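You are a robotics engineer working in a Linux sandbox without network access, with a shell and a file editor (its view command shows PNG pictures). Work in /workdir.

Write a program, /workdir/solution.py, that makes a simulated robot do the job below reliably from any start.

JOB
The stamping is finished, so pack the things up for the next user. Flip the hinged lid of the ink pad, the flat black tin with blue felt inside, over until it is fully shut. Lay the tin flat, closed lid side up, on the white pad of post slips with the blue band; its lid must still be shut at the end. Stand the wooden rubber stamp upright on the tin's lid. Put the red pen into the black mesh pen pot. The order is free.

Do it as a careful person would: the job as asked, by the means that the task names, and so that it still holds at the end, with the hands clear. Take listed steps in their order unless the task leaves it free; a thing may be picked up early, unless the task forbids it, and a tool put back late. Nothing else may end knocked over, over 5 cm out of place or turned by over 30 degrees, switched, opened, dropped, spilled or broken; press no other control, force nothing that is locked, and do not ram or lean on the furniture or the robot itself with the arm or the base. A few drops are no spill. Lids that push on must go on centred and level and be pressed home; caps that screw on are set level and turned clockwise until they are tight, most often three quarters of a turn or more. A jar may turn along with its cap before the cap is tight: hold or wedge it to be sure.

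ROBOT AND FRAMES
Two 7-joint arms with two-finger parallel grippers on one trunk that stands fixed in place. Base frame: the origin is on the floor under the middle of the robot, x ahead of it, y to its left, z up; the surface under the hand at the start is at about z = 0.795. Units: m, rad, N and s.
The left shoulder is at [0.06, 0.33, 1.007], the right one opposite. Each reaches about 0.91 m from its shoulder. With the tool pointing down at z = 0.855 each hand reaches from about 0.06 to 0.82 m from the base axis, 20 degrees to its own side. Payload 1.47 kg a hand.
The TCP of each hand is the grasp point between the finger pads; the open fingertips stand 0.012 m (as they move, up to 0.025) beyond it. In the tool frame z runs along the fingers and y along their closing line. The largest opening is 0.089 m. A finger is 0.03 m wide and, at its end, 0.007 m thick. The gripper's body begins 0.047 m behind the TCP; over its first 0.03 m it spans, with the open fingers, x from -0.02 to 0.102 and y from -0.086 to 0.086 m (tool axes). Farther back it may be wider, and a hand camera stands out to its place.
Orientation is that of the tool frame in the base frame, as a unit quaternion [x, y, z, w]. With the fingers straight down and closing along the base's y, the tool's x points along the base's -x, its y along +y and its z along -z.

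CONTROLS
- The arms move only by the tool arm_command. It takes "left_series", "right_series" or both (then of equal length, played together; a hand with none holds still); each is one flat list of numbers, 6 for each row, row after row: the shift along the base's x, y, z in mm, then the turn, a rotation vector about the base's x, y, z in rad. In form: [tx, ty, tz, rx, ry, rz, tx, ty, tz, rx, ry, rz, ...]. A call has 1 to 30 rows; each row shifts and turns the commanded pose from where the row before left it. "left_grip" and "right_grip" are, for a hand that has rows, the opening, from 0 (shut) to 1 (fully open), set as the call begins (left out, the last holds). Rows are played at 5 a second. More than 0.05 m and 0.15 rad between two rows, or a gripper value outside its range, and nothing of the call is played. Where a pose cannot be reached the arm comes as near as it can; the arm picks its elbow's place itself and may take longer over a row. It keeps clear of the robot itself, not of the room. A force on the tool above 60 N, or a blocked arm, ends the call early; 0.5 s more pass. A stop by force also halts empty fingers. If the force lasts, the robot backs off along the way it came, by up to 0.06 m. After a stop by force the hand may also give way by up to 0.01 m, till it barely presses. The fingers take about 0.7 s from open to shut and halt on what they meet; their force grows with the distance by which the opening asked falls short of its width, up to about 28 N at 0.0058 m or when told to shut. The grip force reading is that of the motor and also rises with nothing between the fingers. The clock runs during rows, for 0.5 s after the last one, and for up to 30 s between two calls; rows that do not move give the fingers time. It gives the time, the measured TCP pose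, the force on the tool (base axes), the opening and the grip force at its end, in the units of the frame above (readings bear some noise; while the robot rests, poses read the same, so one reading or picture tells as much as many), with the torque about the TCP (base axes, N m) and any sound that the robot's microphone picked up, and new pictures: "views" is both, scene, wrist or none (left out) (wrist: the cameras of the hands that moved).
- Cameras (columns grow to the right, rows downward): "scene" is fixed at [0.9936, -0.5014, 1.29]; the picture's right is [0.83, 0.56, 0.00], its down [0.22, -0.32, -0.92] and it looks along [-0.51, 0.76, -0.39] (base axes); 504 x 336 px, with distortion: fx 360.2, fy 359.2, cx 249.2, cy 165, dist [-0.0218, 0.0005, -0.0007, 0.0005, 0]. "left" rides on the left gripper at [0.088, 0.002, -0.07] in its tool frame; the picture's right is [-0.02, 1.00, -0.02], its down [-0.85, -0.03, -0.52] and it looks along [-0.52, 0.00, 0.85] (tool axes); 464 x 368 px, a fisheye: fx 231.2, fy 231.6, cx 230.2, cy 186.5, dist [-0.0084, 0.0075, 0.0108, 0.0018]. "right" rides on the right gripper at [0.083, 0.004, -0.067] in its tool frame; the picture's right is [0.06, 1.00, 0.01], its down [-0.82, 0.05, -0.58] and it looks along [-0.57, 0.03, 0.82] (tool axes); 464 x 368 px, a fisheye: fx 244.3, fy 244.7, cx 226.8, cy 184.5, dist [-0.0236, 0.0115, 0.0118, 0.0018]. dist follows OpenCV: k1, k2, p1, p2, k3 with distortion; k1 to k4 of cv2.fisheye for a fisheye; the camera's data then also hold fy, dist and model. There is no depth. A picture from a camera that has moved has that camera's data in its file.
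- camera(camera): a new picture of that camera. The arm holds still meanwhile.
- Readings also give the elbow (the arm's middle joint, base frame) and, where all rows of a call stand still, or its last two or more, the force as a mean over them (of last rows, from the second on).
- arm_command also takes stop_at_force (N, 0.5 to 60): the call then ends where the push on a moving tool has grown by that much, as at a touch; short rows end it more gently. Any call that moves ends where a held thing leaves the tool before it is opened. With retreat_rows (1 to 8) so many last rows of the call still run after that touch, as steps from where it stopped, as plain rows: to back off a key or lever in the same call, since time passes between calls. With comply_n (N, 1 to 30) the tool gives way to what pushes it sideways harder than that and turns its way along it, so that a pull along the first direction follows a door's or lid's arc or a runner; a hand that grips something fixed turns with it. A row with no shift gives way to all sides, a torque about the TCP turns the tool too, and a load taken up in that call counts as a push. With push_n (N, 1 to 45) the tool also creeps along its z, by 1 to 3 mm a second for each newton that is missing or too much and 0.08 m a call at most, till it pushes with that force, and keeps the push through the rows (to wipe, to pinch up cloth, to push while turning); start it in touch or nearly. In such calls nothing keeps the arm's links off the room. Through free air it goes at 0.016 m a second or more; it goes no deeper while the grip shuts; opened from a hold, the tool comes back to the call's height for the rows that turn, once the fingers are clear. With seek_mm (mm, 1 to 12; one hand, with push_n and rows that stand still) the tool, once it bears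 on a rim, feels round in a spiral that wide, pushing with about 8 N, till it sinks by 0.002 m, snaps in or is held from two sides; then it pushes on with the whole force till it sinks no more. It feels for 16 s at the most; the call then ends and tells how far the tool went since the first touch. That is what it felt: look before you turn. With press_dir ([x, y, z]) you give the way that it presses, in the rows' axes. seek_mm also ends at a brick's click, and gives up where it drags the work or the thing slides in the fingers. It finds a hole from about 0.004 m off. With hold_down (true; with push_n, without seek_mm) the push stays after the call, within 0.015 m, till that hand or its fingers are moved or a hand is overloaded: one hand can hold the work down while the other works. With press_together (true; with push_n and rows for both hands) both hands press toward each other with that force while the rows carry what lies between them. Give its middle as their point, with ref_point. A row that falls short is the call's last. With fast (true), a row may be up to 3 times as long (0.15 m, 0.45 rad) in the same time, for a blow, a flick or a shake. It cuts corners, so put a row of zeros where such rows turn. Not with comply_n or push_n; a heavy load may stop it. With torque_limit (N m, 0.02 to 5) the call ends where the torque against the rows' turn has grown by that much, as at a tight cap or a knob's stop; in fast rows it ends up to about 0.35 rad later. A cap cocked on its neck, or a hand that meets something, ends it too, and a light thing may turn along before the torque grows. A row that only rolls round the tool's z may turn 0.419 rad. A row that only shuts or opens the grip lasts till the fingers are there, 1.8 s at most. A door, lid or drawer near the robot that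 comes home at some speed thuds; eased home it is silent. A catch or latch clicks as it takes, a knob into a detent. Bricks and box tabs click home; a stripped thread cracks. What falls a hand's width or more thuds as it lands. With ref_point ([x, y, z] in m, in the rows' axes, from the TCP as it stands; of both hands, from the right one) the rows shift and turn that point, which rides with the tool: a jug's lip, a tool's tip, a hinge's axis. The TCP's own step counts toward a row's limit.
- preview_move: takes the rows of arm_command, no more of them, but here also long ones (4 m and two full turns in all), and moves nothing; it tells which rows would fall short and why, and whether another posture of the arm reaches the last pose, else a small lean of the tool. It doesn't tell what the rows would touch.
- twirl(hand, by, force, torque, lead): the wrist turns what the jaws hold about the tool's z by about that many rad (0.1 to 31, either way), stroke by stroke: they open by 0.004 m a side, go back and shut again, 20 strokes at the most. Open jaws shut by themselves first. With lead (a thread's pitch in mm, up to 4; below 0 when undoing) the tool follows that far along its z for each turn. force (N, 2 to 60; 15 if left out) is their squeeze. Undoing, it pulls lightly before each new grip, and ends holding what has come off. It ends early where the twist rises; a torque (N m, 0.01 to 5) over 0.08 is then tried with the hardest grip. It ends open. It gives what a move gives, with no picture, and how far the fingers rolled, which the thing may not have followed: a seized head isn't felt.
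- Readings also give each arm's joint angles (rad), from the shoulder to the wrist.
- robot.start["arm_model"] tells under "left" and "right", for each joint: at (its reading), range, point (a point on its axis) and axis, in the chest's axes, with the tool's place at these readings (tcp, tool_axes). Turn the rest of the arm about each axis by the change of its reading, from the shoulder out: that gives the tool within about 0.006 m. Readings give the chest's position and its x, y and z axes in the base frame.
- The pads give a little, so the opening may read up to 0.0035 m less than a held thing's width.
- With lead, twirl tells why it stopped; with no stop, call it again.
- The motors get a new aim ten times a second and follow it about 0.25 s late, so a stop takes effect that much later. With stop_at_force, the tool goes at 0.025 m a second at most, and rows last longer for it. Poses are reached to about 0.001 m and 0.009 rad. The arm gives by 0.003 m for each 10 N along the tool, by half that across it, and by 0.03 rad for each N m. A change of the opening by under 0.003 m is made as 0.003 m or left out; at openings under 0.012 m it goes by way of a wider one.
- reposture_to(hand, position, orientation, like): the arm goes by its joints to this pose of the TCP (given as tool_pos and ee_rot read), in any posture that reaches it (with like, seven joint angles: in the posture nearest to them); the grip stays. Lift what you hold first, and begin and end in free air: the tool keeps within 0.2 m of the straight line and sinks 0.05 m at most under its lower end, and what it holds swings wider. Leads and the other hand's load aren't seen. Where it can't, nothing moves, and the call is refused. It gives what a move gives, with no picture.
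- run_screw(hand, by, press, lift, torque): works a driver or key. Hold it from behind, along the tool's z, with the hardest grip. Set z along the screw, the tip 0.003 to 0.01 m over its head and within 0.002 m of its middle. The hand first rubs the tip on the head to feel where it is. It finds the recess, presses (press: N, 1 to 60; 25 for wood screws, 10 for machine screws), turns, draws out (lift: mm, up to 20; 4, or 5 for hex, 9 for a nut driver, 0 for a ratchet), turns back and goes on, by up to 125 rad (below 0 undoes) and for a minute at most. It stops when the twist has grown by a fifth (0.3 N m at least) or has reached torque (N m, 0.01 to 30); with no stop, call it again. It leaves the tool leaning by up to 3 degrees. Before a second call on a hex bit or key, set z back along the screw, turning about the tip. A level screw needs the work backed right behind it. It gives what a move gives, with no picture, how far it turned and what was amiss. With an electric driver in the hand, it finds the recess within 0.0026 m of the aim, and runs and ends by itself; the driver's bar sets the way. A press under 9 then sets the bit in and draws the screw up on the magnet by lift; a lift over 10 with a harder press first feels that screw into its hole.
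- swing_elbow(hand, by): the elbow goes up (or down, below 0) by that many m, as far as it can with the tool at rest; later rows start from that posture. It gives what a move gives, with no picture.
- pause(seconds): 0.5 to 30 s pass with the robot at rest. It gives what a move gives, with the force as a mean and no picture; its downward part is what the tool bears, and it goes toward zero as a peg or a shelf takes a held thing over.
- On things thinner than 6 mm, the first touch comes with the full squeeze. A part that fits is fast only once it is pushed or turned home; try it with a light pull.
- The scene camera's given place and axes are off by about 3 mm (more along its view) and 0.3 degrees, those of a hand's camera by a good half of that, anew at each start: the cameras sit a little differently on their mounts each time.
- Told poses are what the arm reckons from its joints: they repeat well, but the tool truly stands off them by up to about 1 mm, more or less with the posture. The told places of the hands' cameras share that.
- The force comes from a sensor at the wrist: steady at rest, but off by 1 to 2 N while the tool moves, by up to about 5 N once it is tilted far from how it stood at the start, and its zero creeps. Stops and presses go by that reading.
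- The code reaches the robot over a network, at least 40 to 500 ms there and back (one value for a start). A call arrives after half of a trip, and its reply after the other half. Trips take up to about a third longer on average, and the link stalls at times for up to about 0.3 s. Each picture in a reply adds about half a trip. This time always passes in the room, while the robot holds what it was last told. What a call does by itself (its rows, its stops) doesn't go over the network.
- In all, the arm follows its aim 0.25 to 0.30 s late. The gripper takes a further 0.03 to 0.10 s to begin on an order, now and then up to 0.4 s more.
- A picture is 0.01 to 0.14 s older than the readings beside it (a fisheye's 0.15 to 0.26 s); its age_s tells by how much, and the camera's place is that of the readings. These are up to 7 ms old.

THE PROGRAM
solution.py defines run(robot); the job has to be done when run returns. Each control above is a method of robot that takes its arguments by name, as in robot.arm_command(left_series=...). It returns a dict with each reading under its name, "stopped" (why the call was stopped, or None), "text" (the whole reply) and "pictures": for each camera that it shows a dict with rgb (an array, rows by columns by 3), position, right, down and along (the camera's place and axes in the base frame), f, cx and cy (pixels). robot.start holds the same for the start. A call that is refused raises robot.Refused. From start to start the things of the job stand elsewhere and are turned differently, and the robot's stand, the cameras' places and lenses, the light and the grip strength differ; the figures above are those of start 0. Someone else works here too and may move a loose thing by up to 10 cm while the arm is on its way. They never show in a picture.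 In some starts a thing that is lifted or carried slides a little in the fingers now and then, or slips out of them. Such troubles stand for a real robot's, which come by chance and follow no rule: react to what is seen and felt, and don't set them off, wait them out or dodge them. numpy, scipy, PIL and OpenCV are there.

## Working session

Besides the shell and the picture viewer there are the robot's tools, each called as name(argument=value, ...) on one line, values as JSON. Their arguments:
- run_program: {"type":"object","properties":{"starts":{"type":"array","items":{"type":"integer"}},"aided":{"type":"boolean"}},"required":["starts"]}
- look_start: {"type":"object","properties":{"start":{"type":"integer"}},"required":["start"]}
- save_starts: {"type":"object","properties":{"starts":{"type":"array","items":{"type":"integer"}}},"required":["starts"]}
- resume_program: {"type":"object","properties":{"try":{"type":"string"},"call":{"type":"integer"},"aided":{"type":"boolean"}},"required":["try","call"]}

Start 0 reads:
clock: 0.0
left_tool_pos: [0.399, 0.3576, 1.1185]
left_ee_rot: [0.0, 1.0, 0.0, 0.0]
left_ft_force: [0.0, 0.0, 0.0]
left_torque: [0.0, 0.0, 0.0]
left_gripper_width: 0.0889
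left_finger_force: 0.0
left_joint angles: [-1.173, -0.684, 0.707, 2.011, 0.426, 1.676, 2.601]
left_elbow: [0.032, 0.174, 1.2589]
right_tool_pos: [0.3854, -0.0691, 1.1967]
right_ee_rot: [0.0, 1.0, 0.0, 0.0]
right_ft_force: [0.0, 0.0, 0.0]
right_torque: [0.0, 0.0, 0.0]
right_gripper_width: 0.0889
right_finger_force: 0.1
right_joint angles: [0.614, -0.113, 0.054, 1.497, 0.005, 1.758, -2.47]
right_elbow: [0.0739, -0.3172, 1.304]
chest position: [0.0, -0.0, 1.0071]
chest axes: [[1.0, -0.0002, 0.0], [0.0002, 1.0, 0.0], [0.0, 0.0, 1.0]]
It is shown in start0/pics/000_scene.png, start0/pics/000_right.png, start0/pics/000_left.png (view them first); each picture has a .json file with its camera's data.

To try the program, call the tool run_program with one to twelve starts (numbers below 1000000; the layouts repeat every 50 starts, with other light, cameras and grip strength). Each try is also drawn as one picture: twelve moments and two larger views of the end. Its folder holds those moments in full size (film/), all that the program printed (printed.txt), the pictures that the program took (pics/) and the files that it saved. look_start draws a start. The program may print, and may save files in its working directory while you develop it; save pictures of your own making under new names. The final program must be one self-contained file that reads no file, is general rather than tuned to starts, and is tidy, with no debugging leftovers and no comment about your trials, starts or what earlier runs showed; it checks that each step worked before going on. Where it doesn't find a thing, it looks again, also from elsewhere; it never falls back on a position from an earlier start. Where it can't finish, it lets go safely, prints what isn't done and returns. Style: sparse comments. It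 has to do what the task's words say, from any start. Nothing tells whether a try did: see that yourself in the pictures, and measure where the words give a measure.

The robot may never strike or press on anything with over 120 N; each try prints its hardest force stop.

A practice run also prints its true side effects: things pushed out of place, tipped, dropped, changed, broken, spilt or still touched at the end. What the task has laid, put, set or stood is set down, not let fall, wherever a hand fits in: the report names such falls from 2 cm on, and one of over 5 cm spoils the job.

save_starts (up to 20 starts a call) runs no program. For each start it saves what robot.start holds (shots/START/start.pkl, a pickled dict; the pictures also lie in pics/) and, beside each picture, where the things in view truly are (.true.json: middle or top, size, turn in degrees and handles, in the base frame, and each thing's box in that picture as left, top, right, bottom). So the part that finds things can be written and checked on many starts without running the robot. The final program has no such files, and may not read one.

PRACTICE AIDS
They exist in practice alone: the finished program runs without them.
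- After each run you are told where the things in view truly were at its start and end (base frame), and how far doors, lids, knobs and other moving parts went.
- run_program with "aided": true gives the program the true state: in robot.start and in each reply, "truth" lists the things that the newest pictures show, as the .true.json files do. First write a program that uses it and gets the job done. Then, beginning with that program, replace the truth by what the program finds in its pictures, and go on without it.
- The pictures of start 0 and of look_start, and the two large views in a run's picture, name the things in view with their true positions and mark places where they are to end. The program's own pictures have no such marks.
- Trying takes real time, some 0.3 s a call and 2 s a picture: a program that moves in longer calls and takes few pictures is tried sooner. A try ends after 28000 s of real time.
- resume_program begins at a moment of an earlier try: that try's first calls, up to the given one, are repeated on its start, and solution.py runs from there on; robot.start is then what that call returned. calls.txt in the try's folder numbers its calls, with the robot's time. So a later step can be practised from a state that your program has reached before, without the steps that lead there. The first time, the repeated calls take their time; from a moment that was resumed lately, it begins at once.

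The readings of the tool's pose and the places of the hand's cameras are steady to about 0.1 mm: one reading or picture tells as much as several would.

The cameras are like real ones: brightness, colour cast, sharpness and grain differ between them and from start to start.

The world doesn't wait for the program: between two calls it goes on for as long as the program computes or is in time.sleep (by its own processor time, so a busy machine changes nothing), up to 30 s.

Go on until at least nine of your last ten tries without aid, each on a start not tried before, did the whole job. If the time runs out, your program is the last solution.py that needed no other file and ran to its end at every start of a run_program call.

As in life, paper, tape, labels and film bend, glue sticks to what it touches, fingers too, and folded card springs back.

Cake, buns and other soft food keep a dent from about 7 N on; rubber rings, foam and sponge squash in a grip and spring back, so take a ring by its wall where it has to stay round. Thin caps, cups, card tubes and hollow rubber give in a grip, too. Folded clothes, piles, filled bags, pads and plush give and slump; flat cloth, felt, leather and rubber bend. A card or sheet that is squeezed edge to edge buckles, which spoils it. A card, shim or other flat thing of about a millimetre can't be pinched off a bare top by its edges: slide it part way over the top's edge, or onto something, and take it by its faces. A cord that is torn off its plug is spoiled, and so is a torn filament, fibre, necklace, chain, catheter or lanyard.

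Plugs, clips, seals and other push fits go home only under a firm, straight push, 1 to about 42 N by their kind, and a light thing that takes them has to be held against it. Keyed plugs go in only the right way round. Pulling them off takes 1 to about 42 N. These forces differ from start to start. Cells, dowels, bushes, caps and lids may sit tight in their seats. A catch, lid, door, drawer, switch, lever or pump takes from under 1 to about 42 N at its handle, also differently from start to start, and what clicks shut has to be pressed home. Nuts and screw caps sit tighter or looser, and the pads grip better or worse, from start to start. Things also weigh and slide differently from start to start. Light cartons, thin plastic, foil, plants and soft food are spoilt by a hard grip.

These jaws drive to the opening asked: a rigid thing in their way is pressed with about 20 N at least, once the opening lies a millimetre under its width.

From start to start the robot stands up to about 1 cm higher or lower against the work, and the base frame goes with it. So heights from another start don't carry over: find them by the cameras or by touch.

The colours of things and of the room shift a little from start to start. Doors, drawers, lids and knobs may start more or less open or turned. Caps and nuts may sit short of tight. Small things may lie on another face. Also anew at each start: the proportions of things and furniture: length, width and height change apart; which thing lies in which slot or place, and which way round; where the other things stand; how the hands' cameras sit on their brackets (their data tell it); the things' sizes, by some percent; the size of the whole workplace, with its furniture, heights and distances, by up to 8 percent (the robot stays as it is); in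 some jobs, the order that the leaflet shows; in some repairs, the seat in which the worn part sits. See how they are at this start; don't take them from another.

```bash
cd /workdir; ls -laR . | head -50; cat start0/pics/*.json; nproc; python3 -c "import cv2, scipy, numpy; print(cv2.__version__, scipy.__version__, numpy.__version__)"; python3 --version; pip list 2>/dev/null
```

```text
.:
total 16
drwxr-xr-x  4 agent agent 4096 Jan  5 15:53 .
drwxr-xr-x 22 root  root  4096 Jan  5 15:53 ..
drwxr-xr-x  2 agent agent 4096 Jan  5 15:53 pics
drwxr-xr-x  3 agent agent 4096 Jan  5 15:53 start0

./pics:
total 8
drwxr-xr-x 2 agent agent 4096 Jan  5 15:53 .
drwxr-xr-x 4 agent agent 4096 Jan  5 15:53 ..

./start0:
total 12
drwxr-xr-x 3 agent agent 4096 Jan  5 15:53 .
drwxr-xr-x 4 agent agent 4096 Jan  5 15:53 ..
drwxr-xr-x 2 agent agent 4096 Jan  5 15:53 pics

./start0/pics:
total 656
drwxr-xr-x 2 agent agent   4096 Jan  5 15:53 .
drwxr-xr-x 3 agent agent   4096 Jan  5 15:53 ..
-rw-r--r-- 1 agent agent    273 Jan  1  1970 000_left.json
-rw-r--r-- 1 agent agent 199339 Jan  1  1970 000_left.png
-rw-r--r-- 1 agent agent    275 Jan  1  1970 000_right.json
-rw-r--r-- 1 agent agent 218423 Jan  1  1970 000_right.png
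-rw-r--r-- 1 agent agent    273 Jan  1  1970 000_scene.json
-rw-r--r-- 1 agent agent 229205 Jan  1  1970 000_scene.png
{"position": [0.3096, 0.3597, 1.1904], "right": [0.0225, 0.9996, 0.0177], "down": [0.8528, -0.0284, 0.5216], "along": [0.5219, 0.0034, -0.853], "f": 231.2, "cx": 230.2, "cy": 186.5, "fy": 231.6, "dist": [-0.0084, 0.0075, 0.0108, 0.0018], "model": "fisheye", "age_s": 0.202}{"position": [0.3034, -0.0655, 1.2637], "right": [-0.0599, 0.9982, -0.0072], "down": [0.817, 0.0532, 0.5742], "along": [0.5736, 0.0286, -0.8187], "f": 244.3, "cx": 226.8, "cy": 184.5, "fy": 244.7, "dist": [-0.0236, 0.0115, 0.0118, 0.0018], "model": "fisheye", "age_s": 0.188}{"position": [0.9936, -0.5014, 1.29], "right": [0.83, 0.5578, 0.0], "down": [0.2168, -0.3226, -0.9214], "along": [-0.5139, 0.7648, -0.3886], "f": 360.2, "cx": 249.2, "cy": 165.0, "fy": 359.2, "dist": [-0.0218, 0.0005, -0.0007, 0.0005, 0], "model": "radial", "age_s": 0.041}2
4.12.0 1.16.1 2.3.5
Python 3.13.15
```

View /workdir/start0/pics/000_scene.png

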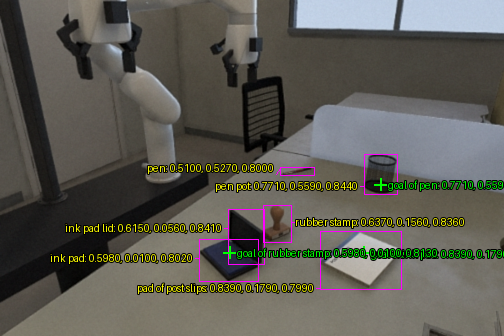

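View /workdir/start0/pics/000_right.png

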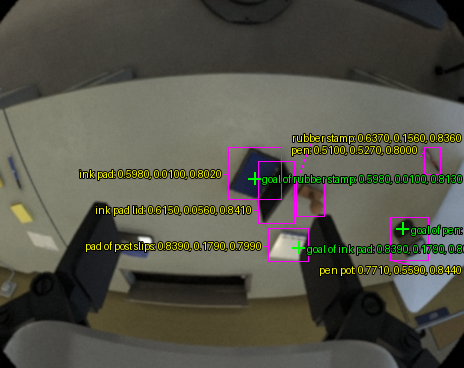

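View /workdir/start0/pics/000_left.png

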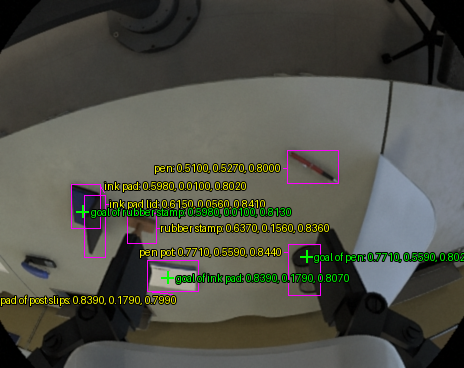

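save_starts(starts=[0,1,2,3,4,5,6,7,8,9,10,11,12,13,14,15,16,17,18,19])

```text
shots/0: start.pkl, pics/000_scene.true.json, pics/000_right.true.json, pics/000_left.true.json
shots/1: start.pkl, pics/000_scene.true.json, pics/000_right.true.json, pics/000_left.true.json
shots/2: start.pkl, pics/000_scene.true.json, pics/000_right.true.json, pics/000_left.true.json
shots/3: start.pkl, pics/000_scene.true.json, pics/000_right.true.json, pics/000_left.true.json
shots/4: start.pkl, pics/000_scene.true.json, pics/000_right.true.json, pics/000_left.true.json
shots/5: start.pkl, pics/000_scene.true.json, pics/000_right.true.json, pics/000_left.true.json
shots/6: start.pkl, pics/000_scene.true.json, pics/000_right.true.json, pics/000_left.true.json
shots/7: start.pkl, pics/000_scene.true.json, pics/000_right.true.json, pics/000_left.true.json
shots/8: start.pkl, pics/000_scene.true.json, pics/000_right.true.json, pics/000_left.true.json
shots/9: start.pkl, pics/000_scene.true.json, pics/000_right.true.json, pics/000_left.true.json
shots/10: start.pkl, pics/000_scene.true.json, pics/000_right.true.json, pics/000_left.true.json
shots/11: start.pkl, pics/000_scene.true.json, pics/000_right.true.json, pics/000_left.true.json
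shots/12: start.pkl, pics/000_scene.true.json, pics/000_right.true.json, pics/000_left.true.json
shots/13: start.pkl, pics/000_scene.true.json, pics/000_right.true.json, pics/000_left.true.json
shots/14: start.pkl, pics/000_scene.true.json, pics/000_right.true.json, pics/000_left.true.json
shots/15: start.pkl, pics/000_scene.true.json, pics/000_right.true.json, pics/000_left.true.json
shots/16: start.pkl, pics/000_scene.true.json, pics/000_right.true.json, pics/000_left.true.json
shots/17: start.pkl, pics/000_scene.true.json, pics/000_right.true.json, pics/000_left.true.json
shots/18: start.pkl, pics/000_scene.true.json, pics/000_right.true.json, pics/000_left.true.json
shots/19: start.pkl, pics/000_scene.true.json, pics/000_right.true.json, pics/000_left.true.json
```

```bash
cd /workdir; ls shots/0 shots/0/pics; cat shots/0/pics/000_scene.true.json; echo; cat shots/1/pics/000_scene.true.json; python3 -c "
import pickle
d=pickle.load(open('shots/0/start.pkl','rb'))
for k,v in d.items():
    if k=='pictures':
        for c,p in v.items(): print(c,{a:(b if a!='rgb' else b.shape) for a,b in p.items()})
    else: print(k,repr(v))
"
```

```text
shots/0:
pics
start.pkl

shots/0/pics:
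000_left.json
000_left.png
000_left.true.json
000_right.json
000_right.png
000_right.true.json
000_scene.json
000_scene.png
000_scene.true.json
{"time_s": 0.0, "things": [{"name": "ink pad lid", "centre": [0.615, 0.056, 0.841], "handles": [[0.615, 0.055, 0.878]], "moves": "turns", "axis": [-0.94, 0.34, 0.0], "pivot": [0.612, 0.047, 0.803], "now": 93.3, "shut_open": [0.0, 179.0], "box": [228, 209, 264, 264]}, {"name": "ink pad", "centre": [0.598, 0.01, 0.802], "size": [0.117, 0.077, 0.015], "yaw": -20.0, "tilt": 0, "foot_top_z": [0.795, 0.81], "box": [199, 239, 258, 281]}, {"name": "pad of post slips", "centre": [0.839, 0.179, 0.799], "size": [0.157, 0.112, 0.01], "yaw": 81.0, "tilt": 0, "foot_top_z": [0.795, 0.804], "box": [320, 231, 401, 289]}, {"name": "rubber stamp", "centre": [0.637, 0.156, 0.836], "size": [0.066, 0.034, 0.083], "yaw": 69.0, "tilt": 0, "foot_top_z": [0.795, 0.878], "handles": [[0.637, 0.156, 0.859]], "box": [263, 205, 291, 242]}, {"name": "pen", "centre": [0.51, 0.527, 0.8], "size": [0.142, 0.012, 0.01], "yaw": 60.0, "tilt": 0, "foot_top_z": [0.795, 0.805], "box": [280, 167, 314, 175]}, {"name": "pen pot", "centre": [0.771, 0.559, 0.844], "size": [0.08, 0.08, 0.098], "yaw": -42.0, "tilt": 0, "foot_top_z": [0.795, 0.892], "box": [364, 154, 397, 194]}]}
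{"time_s": 0.0, "things": [{"name": "ink pad lid", "centre": [0.45, -0.217, 0.766], "handles": [[0.453, -0.209, 0.799]], "moves": "turns", "axis": [0.95, -0.32, 0.0], "pivot": [0.45, -0.217, 0.73], "now": 80.0, "shut_open": [0.0, 179.0], "box": [279, 180, 316, 215]}, {"name": "ink pad", "centre": [0.462, -0.183, 0.729], "size": [0.107, 0.07, 0.014], "yaw": 161.0, "tilt": 0, "foot_top_z": [0.722, 0.736], "box": [264, 204, 314, 226]}, {"name": "pad of post slips", "centre": [0.699, -0.208, 0.727], "size": [0.144, 0.102, 0.009], "yaw": 64.0, "tilt": 0, "foot_top_z": [0.722, 0.731], "box": [184, 186, 246, 210]}, {"name": "rubber stamp", "centre": [0.461, 0.044, 0.76], "size": [0.06, 0.031, 0.076], "yaw": 168.0, "tilt": 0, "foot_top_z": [0.722, 0.798], "handles": [[0.461, 0.044, 0.782]], "box": [232, 221, 262, 261]}, {"name": "pen", "centre": [0.663, 0.254, 0.727], "size": [0.14, 0.012, 0.01], "yaw": 12.0, "tilt": 0, "foot_top_z": [0.722, 0.732], "box": [68, 270, 134, 284]}, {"name": "pen pot", "centre": [0.761, -0.05, 0.771], "size": [0.079, 0.079, 0.097], "yaw": 39.0, "tilt": 0, "foot_top_z": [0.722, 0.819], "box": [144, 174, 179, 220]}]}stopped None
text 'clock: 0.0\nleft_tool_pos: [0.399, 0.3576, 1.1185]\nleft_ee_rot: [0.0, 1.0, 0.0, 0.0]\nleft_ft_force: [0.0, 0.0, 0.0]\nleft_torque: [0.0, 0.0, 0.0]\nleft_gripper_width: 0.0889\nleft_finger_force: 0.0\nleft_joint angles: [-1.173, -0.684, 0.707, 2.011, 0.426, 1.676, 2.601]\nleft_elbow: [0.032, 0.174, 1.2589]\nright_tool_pos: [0.3854, -0.0691, 1.1967]\nright_ee_rot: [0.0, 1.0, 0.0, 0.0]\nright_ft_force: [0.0, 0.0, 0.0]\nright_torque: [0.0, 0.0, 0.0]\nright_gripper_width: 0.0889\nright_finger_force: 0.1\nright_joint angles: [0.614, -0.113, 0.054, 1.497, 0.005, 1.758, -2.47]\nright_elbow: [0.0739, -0.3172, 1.304]\nchest position: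 [0.0, -0.0, 1.0071]\nchest axes: [[1.0, -0.0002, 0.0], [0.0002, 1.0, 0.0], [0.0, 0.0, 1.0]]'
clock 0.0
left_tool_pos [0.399, 0.3576, 1.1185]
left_ee_rot [0.0, 1.0, 0.0, 0.0]
left_ft_force [0.0, 0.0, 0.0]
left_torque [0.0, 0.0, 0.0]
left_gripper_width 0.0889
left_finger_force 0.0
left_joint angles [-1.173, -0.684, 0.707, 2.011, 0.426, 1.676, 2.601]
left_elbow [0.032, 0.174, 1.2589]
right_tool_pos [0.3854, -0.0691, 1.1967]
right_ee_rot [0.0, 1.0, 0.0, 0.0]
right_ft_force [0.0, 0.0, 0.0]
right_torque [0.0, 0.0, 0.0]
right_gripper_width 0.0889
right_finger_force 0.1
right_joint angles [0.614, -0.113, 0.054, 1.497, 0.005, 1.758, -2.47]
right_elbow [0.0739, -0.3172, 1.304]
chest position [0.0, -0.0, 1.0071]
chest axes [[1.0, -0.0002, 0.0], [0.0002, 1.0, 0.0], [0.0, 0.0, 1.0]]
scene {'position': array([ 0.9936, -0.5014,  1.29  ]), 'right': array([0.83  , 0.5578, 0.    ]), 'down': array([ 0.2168, -0.3226, -0.9214]), 'along': array([-0.5139,  0.7648, -0.3886]), 'f': 360.2, 'cx': 249.2, 'cy': 165.0, 'fy': 359.2, 'dist': array([-0.0218,  0.0005, -0.0007,  0.0005,  0.    ]), 'model': 'radial', 'age_s': 0.041, 'rgb': (336, 504, 3)}
right {'position': array([ 0.3034, -0.0655,  1.2637]), 'right': array([-0.0599,  0.9982, -0.0072]), 'down': array([0.817 , 0.0532, 0.5742]), 'along': array([ 0.5736,  0.0286, -0.8187]), 'f': 244.3, 'cx': 226.8, 'cy': 184.5, 'fy': 244.7, 'dist': array([-0.0236,  0.0115,  0.0118,  0.0018]), 'model': 'fisheye', 'age_s': 0.188, 'rgb': (368, 464, 3)}
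left {'position': array([0.3096, 0.3597, 1.1904]), 'right': array([0.0225, 0.9996, 0.0177]), 'down': array([ 0.8528, -0.0284,  0.5216]), 'along': array([ 0.5219,  0.0034, -0.853 ]), 'f': 231.2, 'cx': 230.2, 'cy': 186.5, 'fy': 231.6, 'dist': array([-0.0084,  0.0075,  0.0108,  0.0018]), 'model': 'fisheye', 'age_s': 0.202, 'rgb': (368, 464, 3)}
arm_model {'left': {'at': [-1.17321, -0.68487, 0.70686, 2.01149, 0.42586, 1.67604, 2.59984], 'range': [[-3.05433, 3.05433], [-2.02458, 2.05949], [-3.05433, 3.05433], [-0.05236, 3.15905], [-3.05433, 3.05433], [-1.65806, 3.10669], [-3.05433, 3.05433]], 'point': [[0.06, 0.33, 0.0], [0.06, 0.33, 0.0], [-0.0118, 0.1591, 0.2269], [0.0316, 0.1744, 0.2522], [0.3337, 0.3186, 0.3583], [0.3337, 0.3186, 0.3583], [0.3988, 0.3578, 0.2612]], 'axis': [[0.0, 0.0, -1.0], [-0.922, 0.3873, 0.0], [0.245, 0.5833, -0.7745], [-0.5063, 0.7582, 0.4108], [-0.8523, -0.5124, -0.1048], [-0.5152, 0.8571, 0.0], [0.0002, 0.0001, 1.0]], 'slides': [False, False, False, False, False, False, False], 'tcp': [0.3988, 0.3578, 0.1114], 'tool_axes': [[-1.0, 0.0005, 0.0002], [0.0005, 1.0, -0.0001], [-0.0002, -0.0001, -1.0]]}, 'right': {'at': [0.61505, -0.1138, 0.0548, 1.49837, 0.00593, 1.75702, -2.47051], 'range': [[-3.05433, 3.05433], [-2.02458, 2.05949], [-3.05433, 3.05433], [-0.05236, 3.15905], [-3.05433, 3.05433], [-1.65806, 3.10669], [-3.05433, 3.05433]], 'point': [[0.06, -0.33, 0.0], [0.06, -0.33, 0.0], [0.0328, -0.3492, 0.2911], [0.0737, -0.3168, 0.2971], [0.3259, -0.1161, 0.4366], [0.3259, -0.1161, 0.4366], [0.3854, -0.0689, 0.3396]], 'axis': [[0.0, 0.0, 1.0], [-0.5771, 0.8167, 0.0], [-0.0927, -0.0655, 0.9935], [-0.6206, 0.7841, -0.0062], [0.7699, 0.6108, 0.185], [-0.6215, 0.7834, -0.0003], [0.0001, -0.0003, -1.0]], 'slides': [False, False, False, False, False, False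, False], 'tcp': [0.3854, -0.069, 0.1898], 'tool_axes': [[-1.0, 0.0005, -0.0001], [0.0005, 1.0, -0.0003], [0.0001, -0.0003, -1.0]]}}
```

```bash
cd /workdir; mkdir -p dev view; cat > dev/mont.py <<'E'
import sys, cv2, numpy as np
def mont(files, out, cols=3, scale=1.0, label=True):
    ims=[]
    for f in files:
        im=cv2.imread(f) if isinstance(f,str) else f
        if scale!=1: im=cv2.resize(im,None,fx=scale,fy=scale,interpolation=cv2.INTER_CUBIC if scale>1 else cv2.INTER_AREA)
        im=im.copy()
        if label and isinstance(f,str): cv2.putText(im,f[-34:],(3,12),0,0.4,(0,255,255),1)
        ims.append(im)
    h=max(i.shape[0] for i in ims); w=max(i.shape[1] for i in ims)
    rows=(len(ims)+cols-1)//cols
    M=np.zeros((rows*h,cols*w,3),np.uint8)
    for k,i in enumerate(ims):
        M[k//cols*h:k//cols*h+i.shape[0],k%cols*w:k%cols*w+i.shape[1]]=i
    cv2.imwrite(out,M)
if __name__=='__main__':
    mont(sys.argv[4:],sys.argv[1],int(sys.argv[2]),float(sys.argv[3]))
E
python3 dev/mont.py view/a.png 3 1 $(for i in 0 1 2 3 4 5 6 7 8 9 10 11; do echo shots/$i/pics/000_scene.png; done)
python3 dev/mont.py view/b.png 4 1 $(for i in 0 1 2 3 4 5; do echo shots/$i/pics/000_right.png shots/$i/pics/000_left.png; done)
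```

```text
(no output)
```

View /workdir/view/a.png

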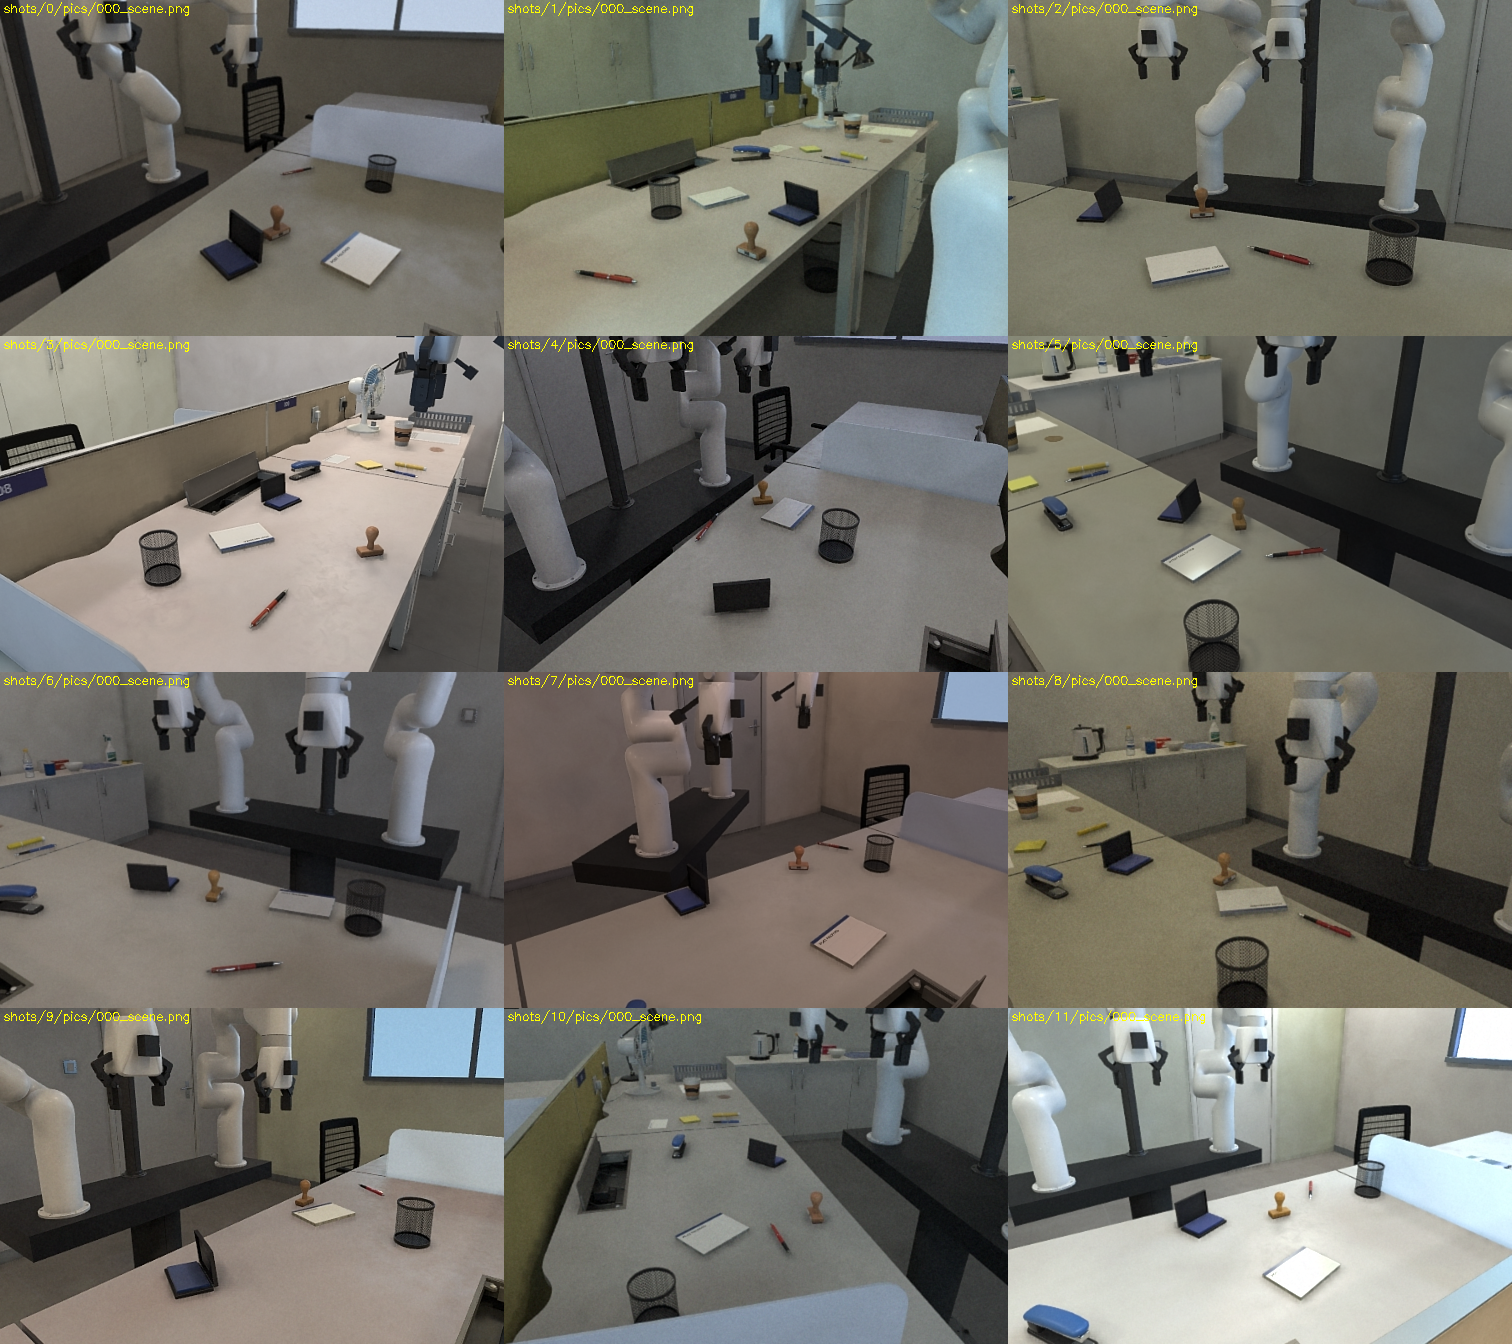

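View /workdir/view/b.png

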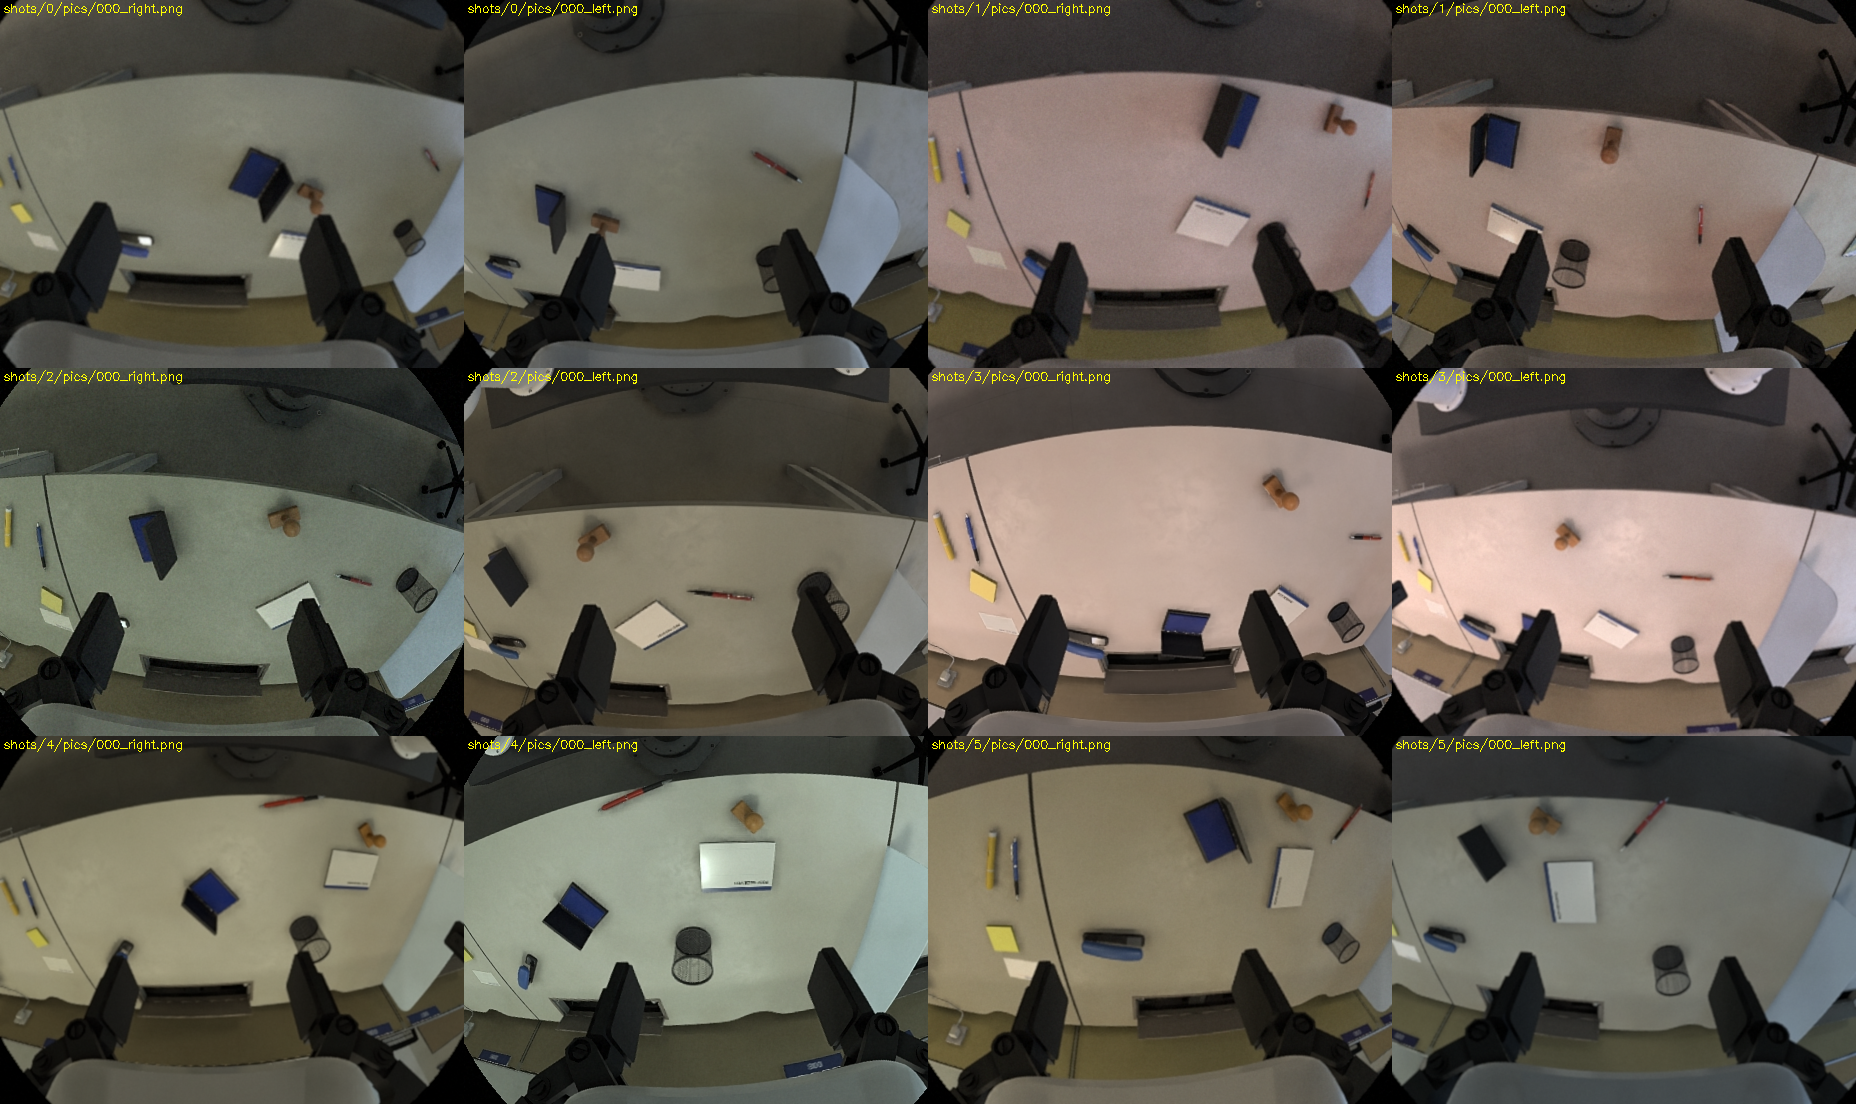

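save_starts(starts=[20,21,22,23,24,25,26,27,28,29,30,31,32,33,34,35,50,51,52,53])

```text
shots/20: start.pkl, pics/000_scene.true.json, pics/000_right.true.json, pics/000_left.true.json
shots/21: start.pkl, pics/000_scene.true.json, pics/000_right.true.json, pics/000_left.true.json
shots/22: start.pkl, pics/000_scene.true.json, pics/000_right.true.json, pics/000_left.true.json
shots/23: start.pkl, pics/000_scene.true.json, pics/000_right.true.json, pics/000_left.true.json
shots/24: start.pkl, pics/000_scene.true.json, pics/000_right.true.json, pics/000_left.true.json
shots/25: start.pkl, pics/000_scene.true.json, pics/000_right.true.json, pics/000_left.true.json
shots/26: start.pkl, pics/000_scene.true.json, pics/000_right.true.json, pics/000_left.true.json
shots/27: start.pkl, pics/000_scene.true.json, pics/000_right.true.json, pics/000_left.true.json
shots/28: start.pkl, pics/000_scene.true.json, pics/000_right.true.json, pics/000_left.true.json
shots/29: start.pkl, pics/000_scene.true.json, pics/000_right.true.json, pics/000_left.true.json
shots/30: start.pkl, pics/000_scene.true.json, pics/000_right.true.json, pics/000_left.true.json
shots/31: start.pkl, pics/000_scene.true.json, pics/000_right.true.json, pics/000_left.true.json
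shots/32: start.pkl, pics/000_scene.true.json, pics/000_right.true.json, pics/000_left.true.json
shots/33: start.pkl, pics/000_scene.true.json, pics/000_right.true.json, pics/000_left.true.json
shots/34: start.pkl, pics/000_scene.true.json, pics/000_right.true.json, pics/000_left.true.json
shots/35: start.pkl, pics/000_scene.true.json, pics/000_right.true.json, pics/000_left.true.json
shots/50: start.pkl, pics/000_scene.true.json, pics/000_right.true.json, pics/000_left.true.json
shots/51: start.pkl, pics/000_scene.true.json, pics/000_right.true.json, pics/000_left.true.json
shots/52: start.pkl, pics/000_scene.true.json, pics/000_right.true.json, pics/000_left.true.json
shots/53: start.pkl, pics/000_scene.true.json, pics/000_right.true.json, pics/000_left.true.json
```

```bash
cd /workdir; cat > dev/tab.py <<'E'
import json,glob,pickle,os
def truth(s):
    T={}
    for c in ['scene','right','left']:
        for t in json.load(open(f'shots/{s}/pics/000_{c}.true.json'))['things']: T[t['name']]=t
    return T
if __name__=='__main__':
  for s in sorted(int(x) for x in os.listdir('shots')):
    T=truth(s); d=pickle.load(open(f'shots/{s}/start.pkl','rb'))
    o=f'{s:2d} '
    for n,k in [('ink pad','tin'),('pad of post slips','pad'),('rubber stamp','st'),('pen','pen'),('pen pot','pot')]:
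        t=T.get(n)
        o+= f"{k}({t['centre'][0]:.2f},{t['centre'][1]:5.2f},{t['yaw']:4.0f}) " if t else k+' none '
    o+=f"lid {T['ink pad lid']['now']:.0f} z {T['ink pad']['foot_top_z'][0]:.3f}"
    print(o, [n for n in T if n not in ['ink pad','ink pad lid','pad of post slips','rubber stamp','pen','pen pot']])
  for s in sorted(int(x) for x in os.listdir('shots')):
    T=truth(s); d=pickle.load(open(f'shots/{s}/start.pkl','rb'))
    print(s,*[[round(v*1000) for v in T[n]['size']] for n in ['ink pad','pad of post slips','rubber stamp','pen','pen pot']], [T[n]['tilt'] for n in ['ink pad','rubber stamp','pen']], [round(x,2) for x in d['left_tool_pos']+d['right_tool_pos']], d['left_ee_rot']==[0,1,0,0], d['left']['f'],d['left']['rgb'].shape[1],d['scene']['f'])
E
python3 dev/tab.py
```

```text
 0 tin(0.60, 0.01, -20) pad(0.84, 0.18,  81) st(0.64, 0.16,  69) pen(0.51, 0.53,  60) pot(0.77, 0.56, -42) lid 93 z 0.795 []
 1 tin(0.46,-0.18, 161) pad(0.70,-0.21,  64) st(0.46, 0.04, 168) pen(0.66, 0.25,  12) pot(0.76,-0.05,  39) lid 80 z 0.722 []
 2 tin(0.50,-0.49,  10) pad(0.71,-0.14, -55) st(0.44,-0.21, 113) pen(0.61, 0.04,-105) pot(0.62, 0.27, 121) lid 74 z 0.807 []
 3 tin(0.79,-0.17,-103) pad(0.77, 0.09,  57) st(0.46,-0.01,  44) pen(0.56, 0.29, -91) pot(0.82, 0.32, -39) lid 94 z 0.726 []
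 4 tin(0.52,-0.18,-141) pad(0.46, 0.19, -91) st(0.35, 0.21,-137) pen(0.29,-0.00, 104) pot(0.65, 0.08,-123) lid 92 z 0.780 []
 5 tin(0.44,-0.32,  27) pad(0.54,-0.12,-178) st(0.38,-0.17,-127) pen(0.49,-0.70, -13) pot(0.71, 0.10, 129) lid 80 z 0.727 ['stapler arm', 'stapler']
 6 tin(0.61,-0.14, -65) pad(0.49, 0.23, 106) st(0.58, 0.03,-158) pen(0.75, 0.25, 134) pot(0.51, 0.38,-101) lid 94 z 0.682 []
 7 tin(0.23,-0.53, -43) pad(0.62,-0.60,  57) st(0.48,-0.29,   8) pen(0.59,-0.10, -16) pot(0.71,-0.23, 154) lid 90 z 0.699 []
 8 tin(0.56,-0.55,-161) pad(0.47,-0.17, -36) st(0.43,-0.29,-170) pen(0.43, 0.02, -87) pot(0.71, 0.06,-177) lid 90 z 0.774 []
 9 tin(0.55,-0.35, -30) pad(0.59, 0.11,  69) st(0.50, 0.16, -95) pen(0.61, 0.40, 148) pot(0.83, 0.07,  86) lid 84 z 0.715 []
10 tin(0.52,-0.27, -52) pad(0.75, 0.12,-145) st(0.49, 0.10,  83) pen(0.60, 0.18,  94) pot(0.88, 0.38, -16) lid 80 z 0.721 []
11 tin(0.56,-0.05, 106) pad(0.86, 0.03,  99) st(0.64, 0.15,-102) pen(0.57, 0.35, -47) pot(0.70, 0.48,-113) lid 94 z 0.719 []
12 tin(0.64, 0.03,   1) pad(0.86,-0.06, -43) st(0.48, 0.01, -90) pen(0.58, 0.41,   9) pot(0.70, 0.18, -85) lid 71 z 0.707 []
13 tin(0.48,-0.32,  65) pad(0.84,-0.14, -59) st(0.61,-0.06,  52) pen(0.61, 0.30, -73) pot(0.76, 0.21, -73) lid 80 z 0.773 []
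14 tin(0.52,-0.39,  67) pad(0.60,-0.16, 144) st(0.44,-0.14,-103) pen(0.44,-0.70, -16) pot(0.64, 0.05, 164) lid 90 z 0.715 ['stapler arm', 'stapler']
15 tin(0.60,-0.74,  85) pad(0.54,-0.63,-131) st(0.41,-0.61, -15) pen(0.42,-0.29,  34) pot(0.87,-0.22, 128) lid 94 z 0.729 []
16 tin(0.70,-0.27,  -1) pad(0.54,-0.02, 162) st(0.49, 0.37, 165) pen(0.70, 0.31,-170) pot(0.76, 0.21,  -8) lid 80 z 0.791 []
17 tin(0.43,-0.21, 156) pad(0.81, 0.12,  95) st(0.71,-0.06,   9) pen(0.64, 0.27, -94) pot(0.80, 0.35, -36) lid 89 z 0.703 []
18 tin(0.69,-0.32,  49) pad(0.53,-0.20,  27) st(0.68,-0.02,-124) pen(0.51, 0.19, 135) pot(0.54, 0.05,  22) lid 87 z 0.701 []
19 tin(0.58,-0.24,-115) pad(0.60, 0.10,-152) st(0.43,-0.11,  19) pen(0.41, 0.17,-105) pot(0.77,-0.01, -47) lid 92 z 0.790 []
20 tin(0.63,-0.26, 100) pad(0.80,-0.03,  87) st(0.46,-0.05, -71) pen(0.61, 0.50, -51) pot(0.86, 0.41, 137) lid 90 z 0.782 []
21 tin(0.39,-0.32, 162) pad(0.69, 0.03,  -8) st(0.48, 0.18, -27) pen(0.40, 0.42,  96) pot(0.68, 0.40, -41) lid 80 z 0.771 ['stapler arm']
22 tin(0.33,-0.55, -40) pad(0.78,-0.45,  39) st(0.41,-0.25, 179) pen(0.61,-0.24, 102) pot(0.89,-0.27,  54) lid 80 z 0.808 []
23 tin(0.71,-0.41,  86) pad(0.50, 0.04,  70) st(0.64,-0.04,  -8) pen(0.35, 0.32,-161) pot(0.69, 0.50, -49) lid 69 z 0.791 []
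24 tin(0.70,-0.09, 174) pad(0.41, 0.03, 179) st(0.48, 0.16,-122) pen(0.36, 0.28,-110) pot(0.67, 0.07, 148) lid 72 z 0.725 []
25 tin(0.51,-0.34,  35) pad(0.73,-0.10, 122) st(0.50,-0.22, -99) pen(0.77, 0.19, 157) pot(0.64, 0.41,-108) lid 93 z 0.774 []
26 tin(0.41,-0.65, -31) pad(0.63,-0.43, 145) st(0.36,-0.28, 166) pen(0.68, 0.03, 145) pot(0.86,-0.49,  72) lid 80 z 0.797 []
27 tin(0.58,-0.43,  94) pad(0.78, 0.06,  -8) st(0.49,-0.09,  36) pen(0.42, 0.36,-161) pot(0.71, 0.48, -71) lid 92 z 0.782 []
28 tin(0.67,-0.28,  12) pad(0.50, 0.12,  51) st(0.30, 0.29, -97) pen(0.67, 0.32,-173) pot(0.74, 0.40, 112) lid 89 z 0.735 []
29 tin(0.59,-0.39,  -5) pad(0.68, 0.07,  28) st(0.52,-0.04,  28) pen(0.66, 0.24, 101) pot(0.48, 0.14,-160) lid 87 z 0.689 []
30 tin(0.52,-0.17, 128) pad(0.54,-0.02, -99) st(0.47, 0.12,-159) pen(0.48, 0.19, -28) pot(0.69, 0.05, -89) lid 73 z 0.715 []
31 tin(0.42,-0.44,-125) pad(0.56,-0.02,-119) st(0.41,-0.03,  17) pen(0.43, 0.21, -13) pot(0.67, 0.33, -92) lid 74 z 0.725 []
32 tin(0.60,-0.21, -57) pad(0.74,-0.16,  76) st(0.46,-0.19,  58) pen(0.61, 0.14, -11) pot(0.64, 0.25,  61) lid 68 z 0.721 []
33 tin(0.66,-0.09,  19) pad(0.82, 0.17,  94) st(0.61, 0.27, 165) pen(0.49, 0.08, 146) pot(0.77, 0.42, 160) lid 87 z 0.765 []
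34 tin(0.74,-0.40,-128) pad(0.76,-0.13, 179) st(0.49, 0.02,-117) pen(0.56, 0.15, -81) pot(0.85, 0.04,  41) lid 86 z 0.715 []
35 tin(0.38,-0.14, -91) pad(0.59,-0.01, 175) st(0.40,-0.01,-134) pen(0.42, 0.23,-162) pot(0.68, 0.20, 153) lid 76 z 0.726 []
50 tin(0.60, 0.01, -20) pad(0.84, 0.18,  81) st(0.64, 0.16,  69) pen(0.51, 0.53,  60) pot(0.77, 0.56, -42) lid 93 z 0.795 []
51 tin(0.46,-0.18, 161) pad(0.70,-0.21,  64) st(0.46, 0.04, 168) pen(0.66, 0.25,  12) pot(0.76,-0.05,  39) lid 80 z 0.722 []
52 tin(0.50,-0.49,  10) pad(0.71,-0.14, -55) st(0.44,-0.21, 113) pen(0.61, 0.04,-105) pot(0.62, 0.27, 121) lid 74 z 0.807 []
53 tin(0.79,-0.17,-103) pad(0.77, 0.09,  57) st(0.46,-0.01,  44) pen(0.55,-0.66,  -9) pot(0.82, 0.32, -39) lid 94 z 0.726 []Traceback (most recent call last):
  File "/workdir/dev/tab.py", line 18, in <module>
    print(s,*[[round(v*1000) for v in T[n]['size']] for n in ['ink pad','pad of post slips','rubber stamp','pen','pen pot']], [T[n]['tilt'] for n in ['ink pad','rubber stamp','pen']], [round(x,2) for x in d['left_tool_pos']+d['right_tool_pos']], d['left_ee_rot']==[0,1,0,0], d['left']['f'],d['left']['rgb'].shape[1],d['scene']['f'])
                                                                                                                                                                                                                                                                                   ~^^^^^^^^
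KeyError: 'left'
```

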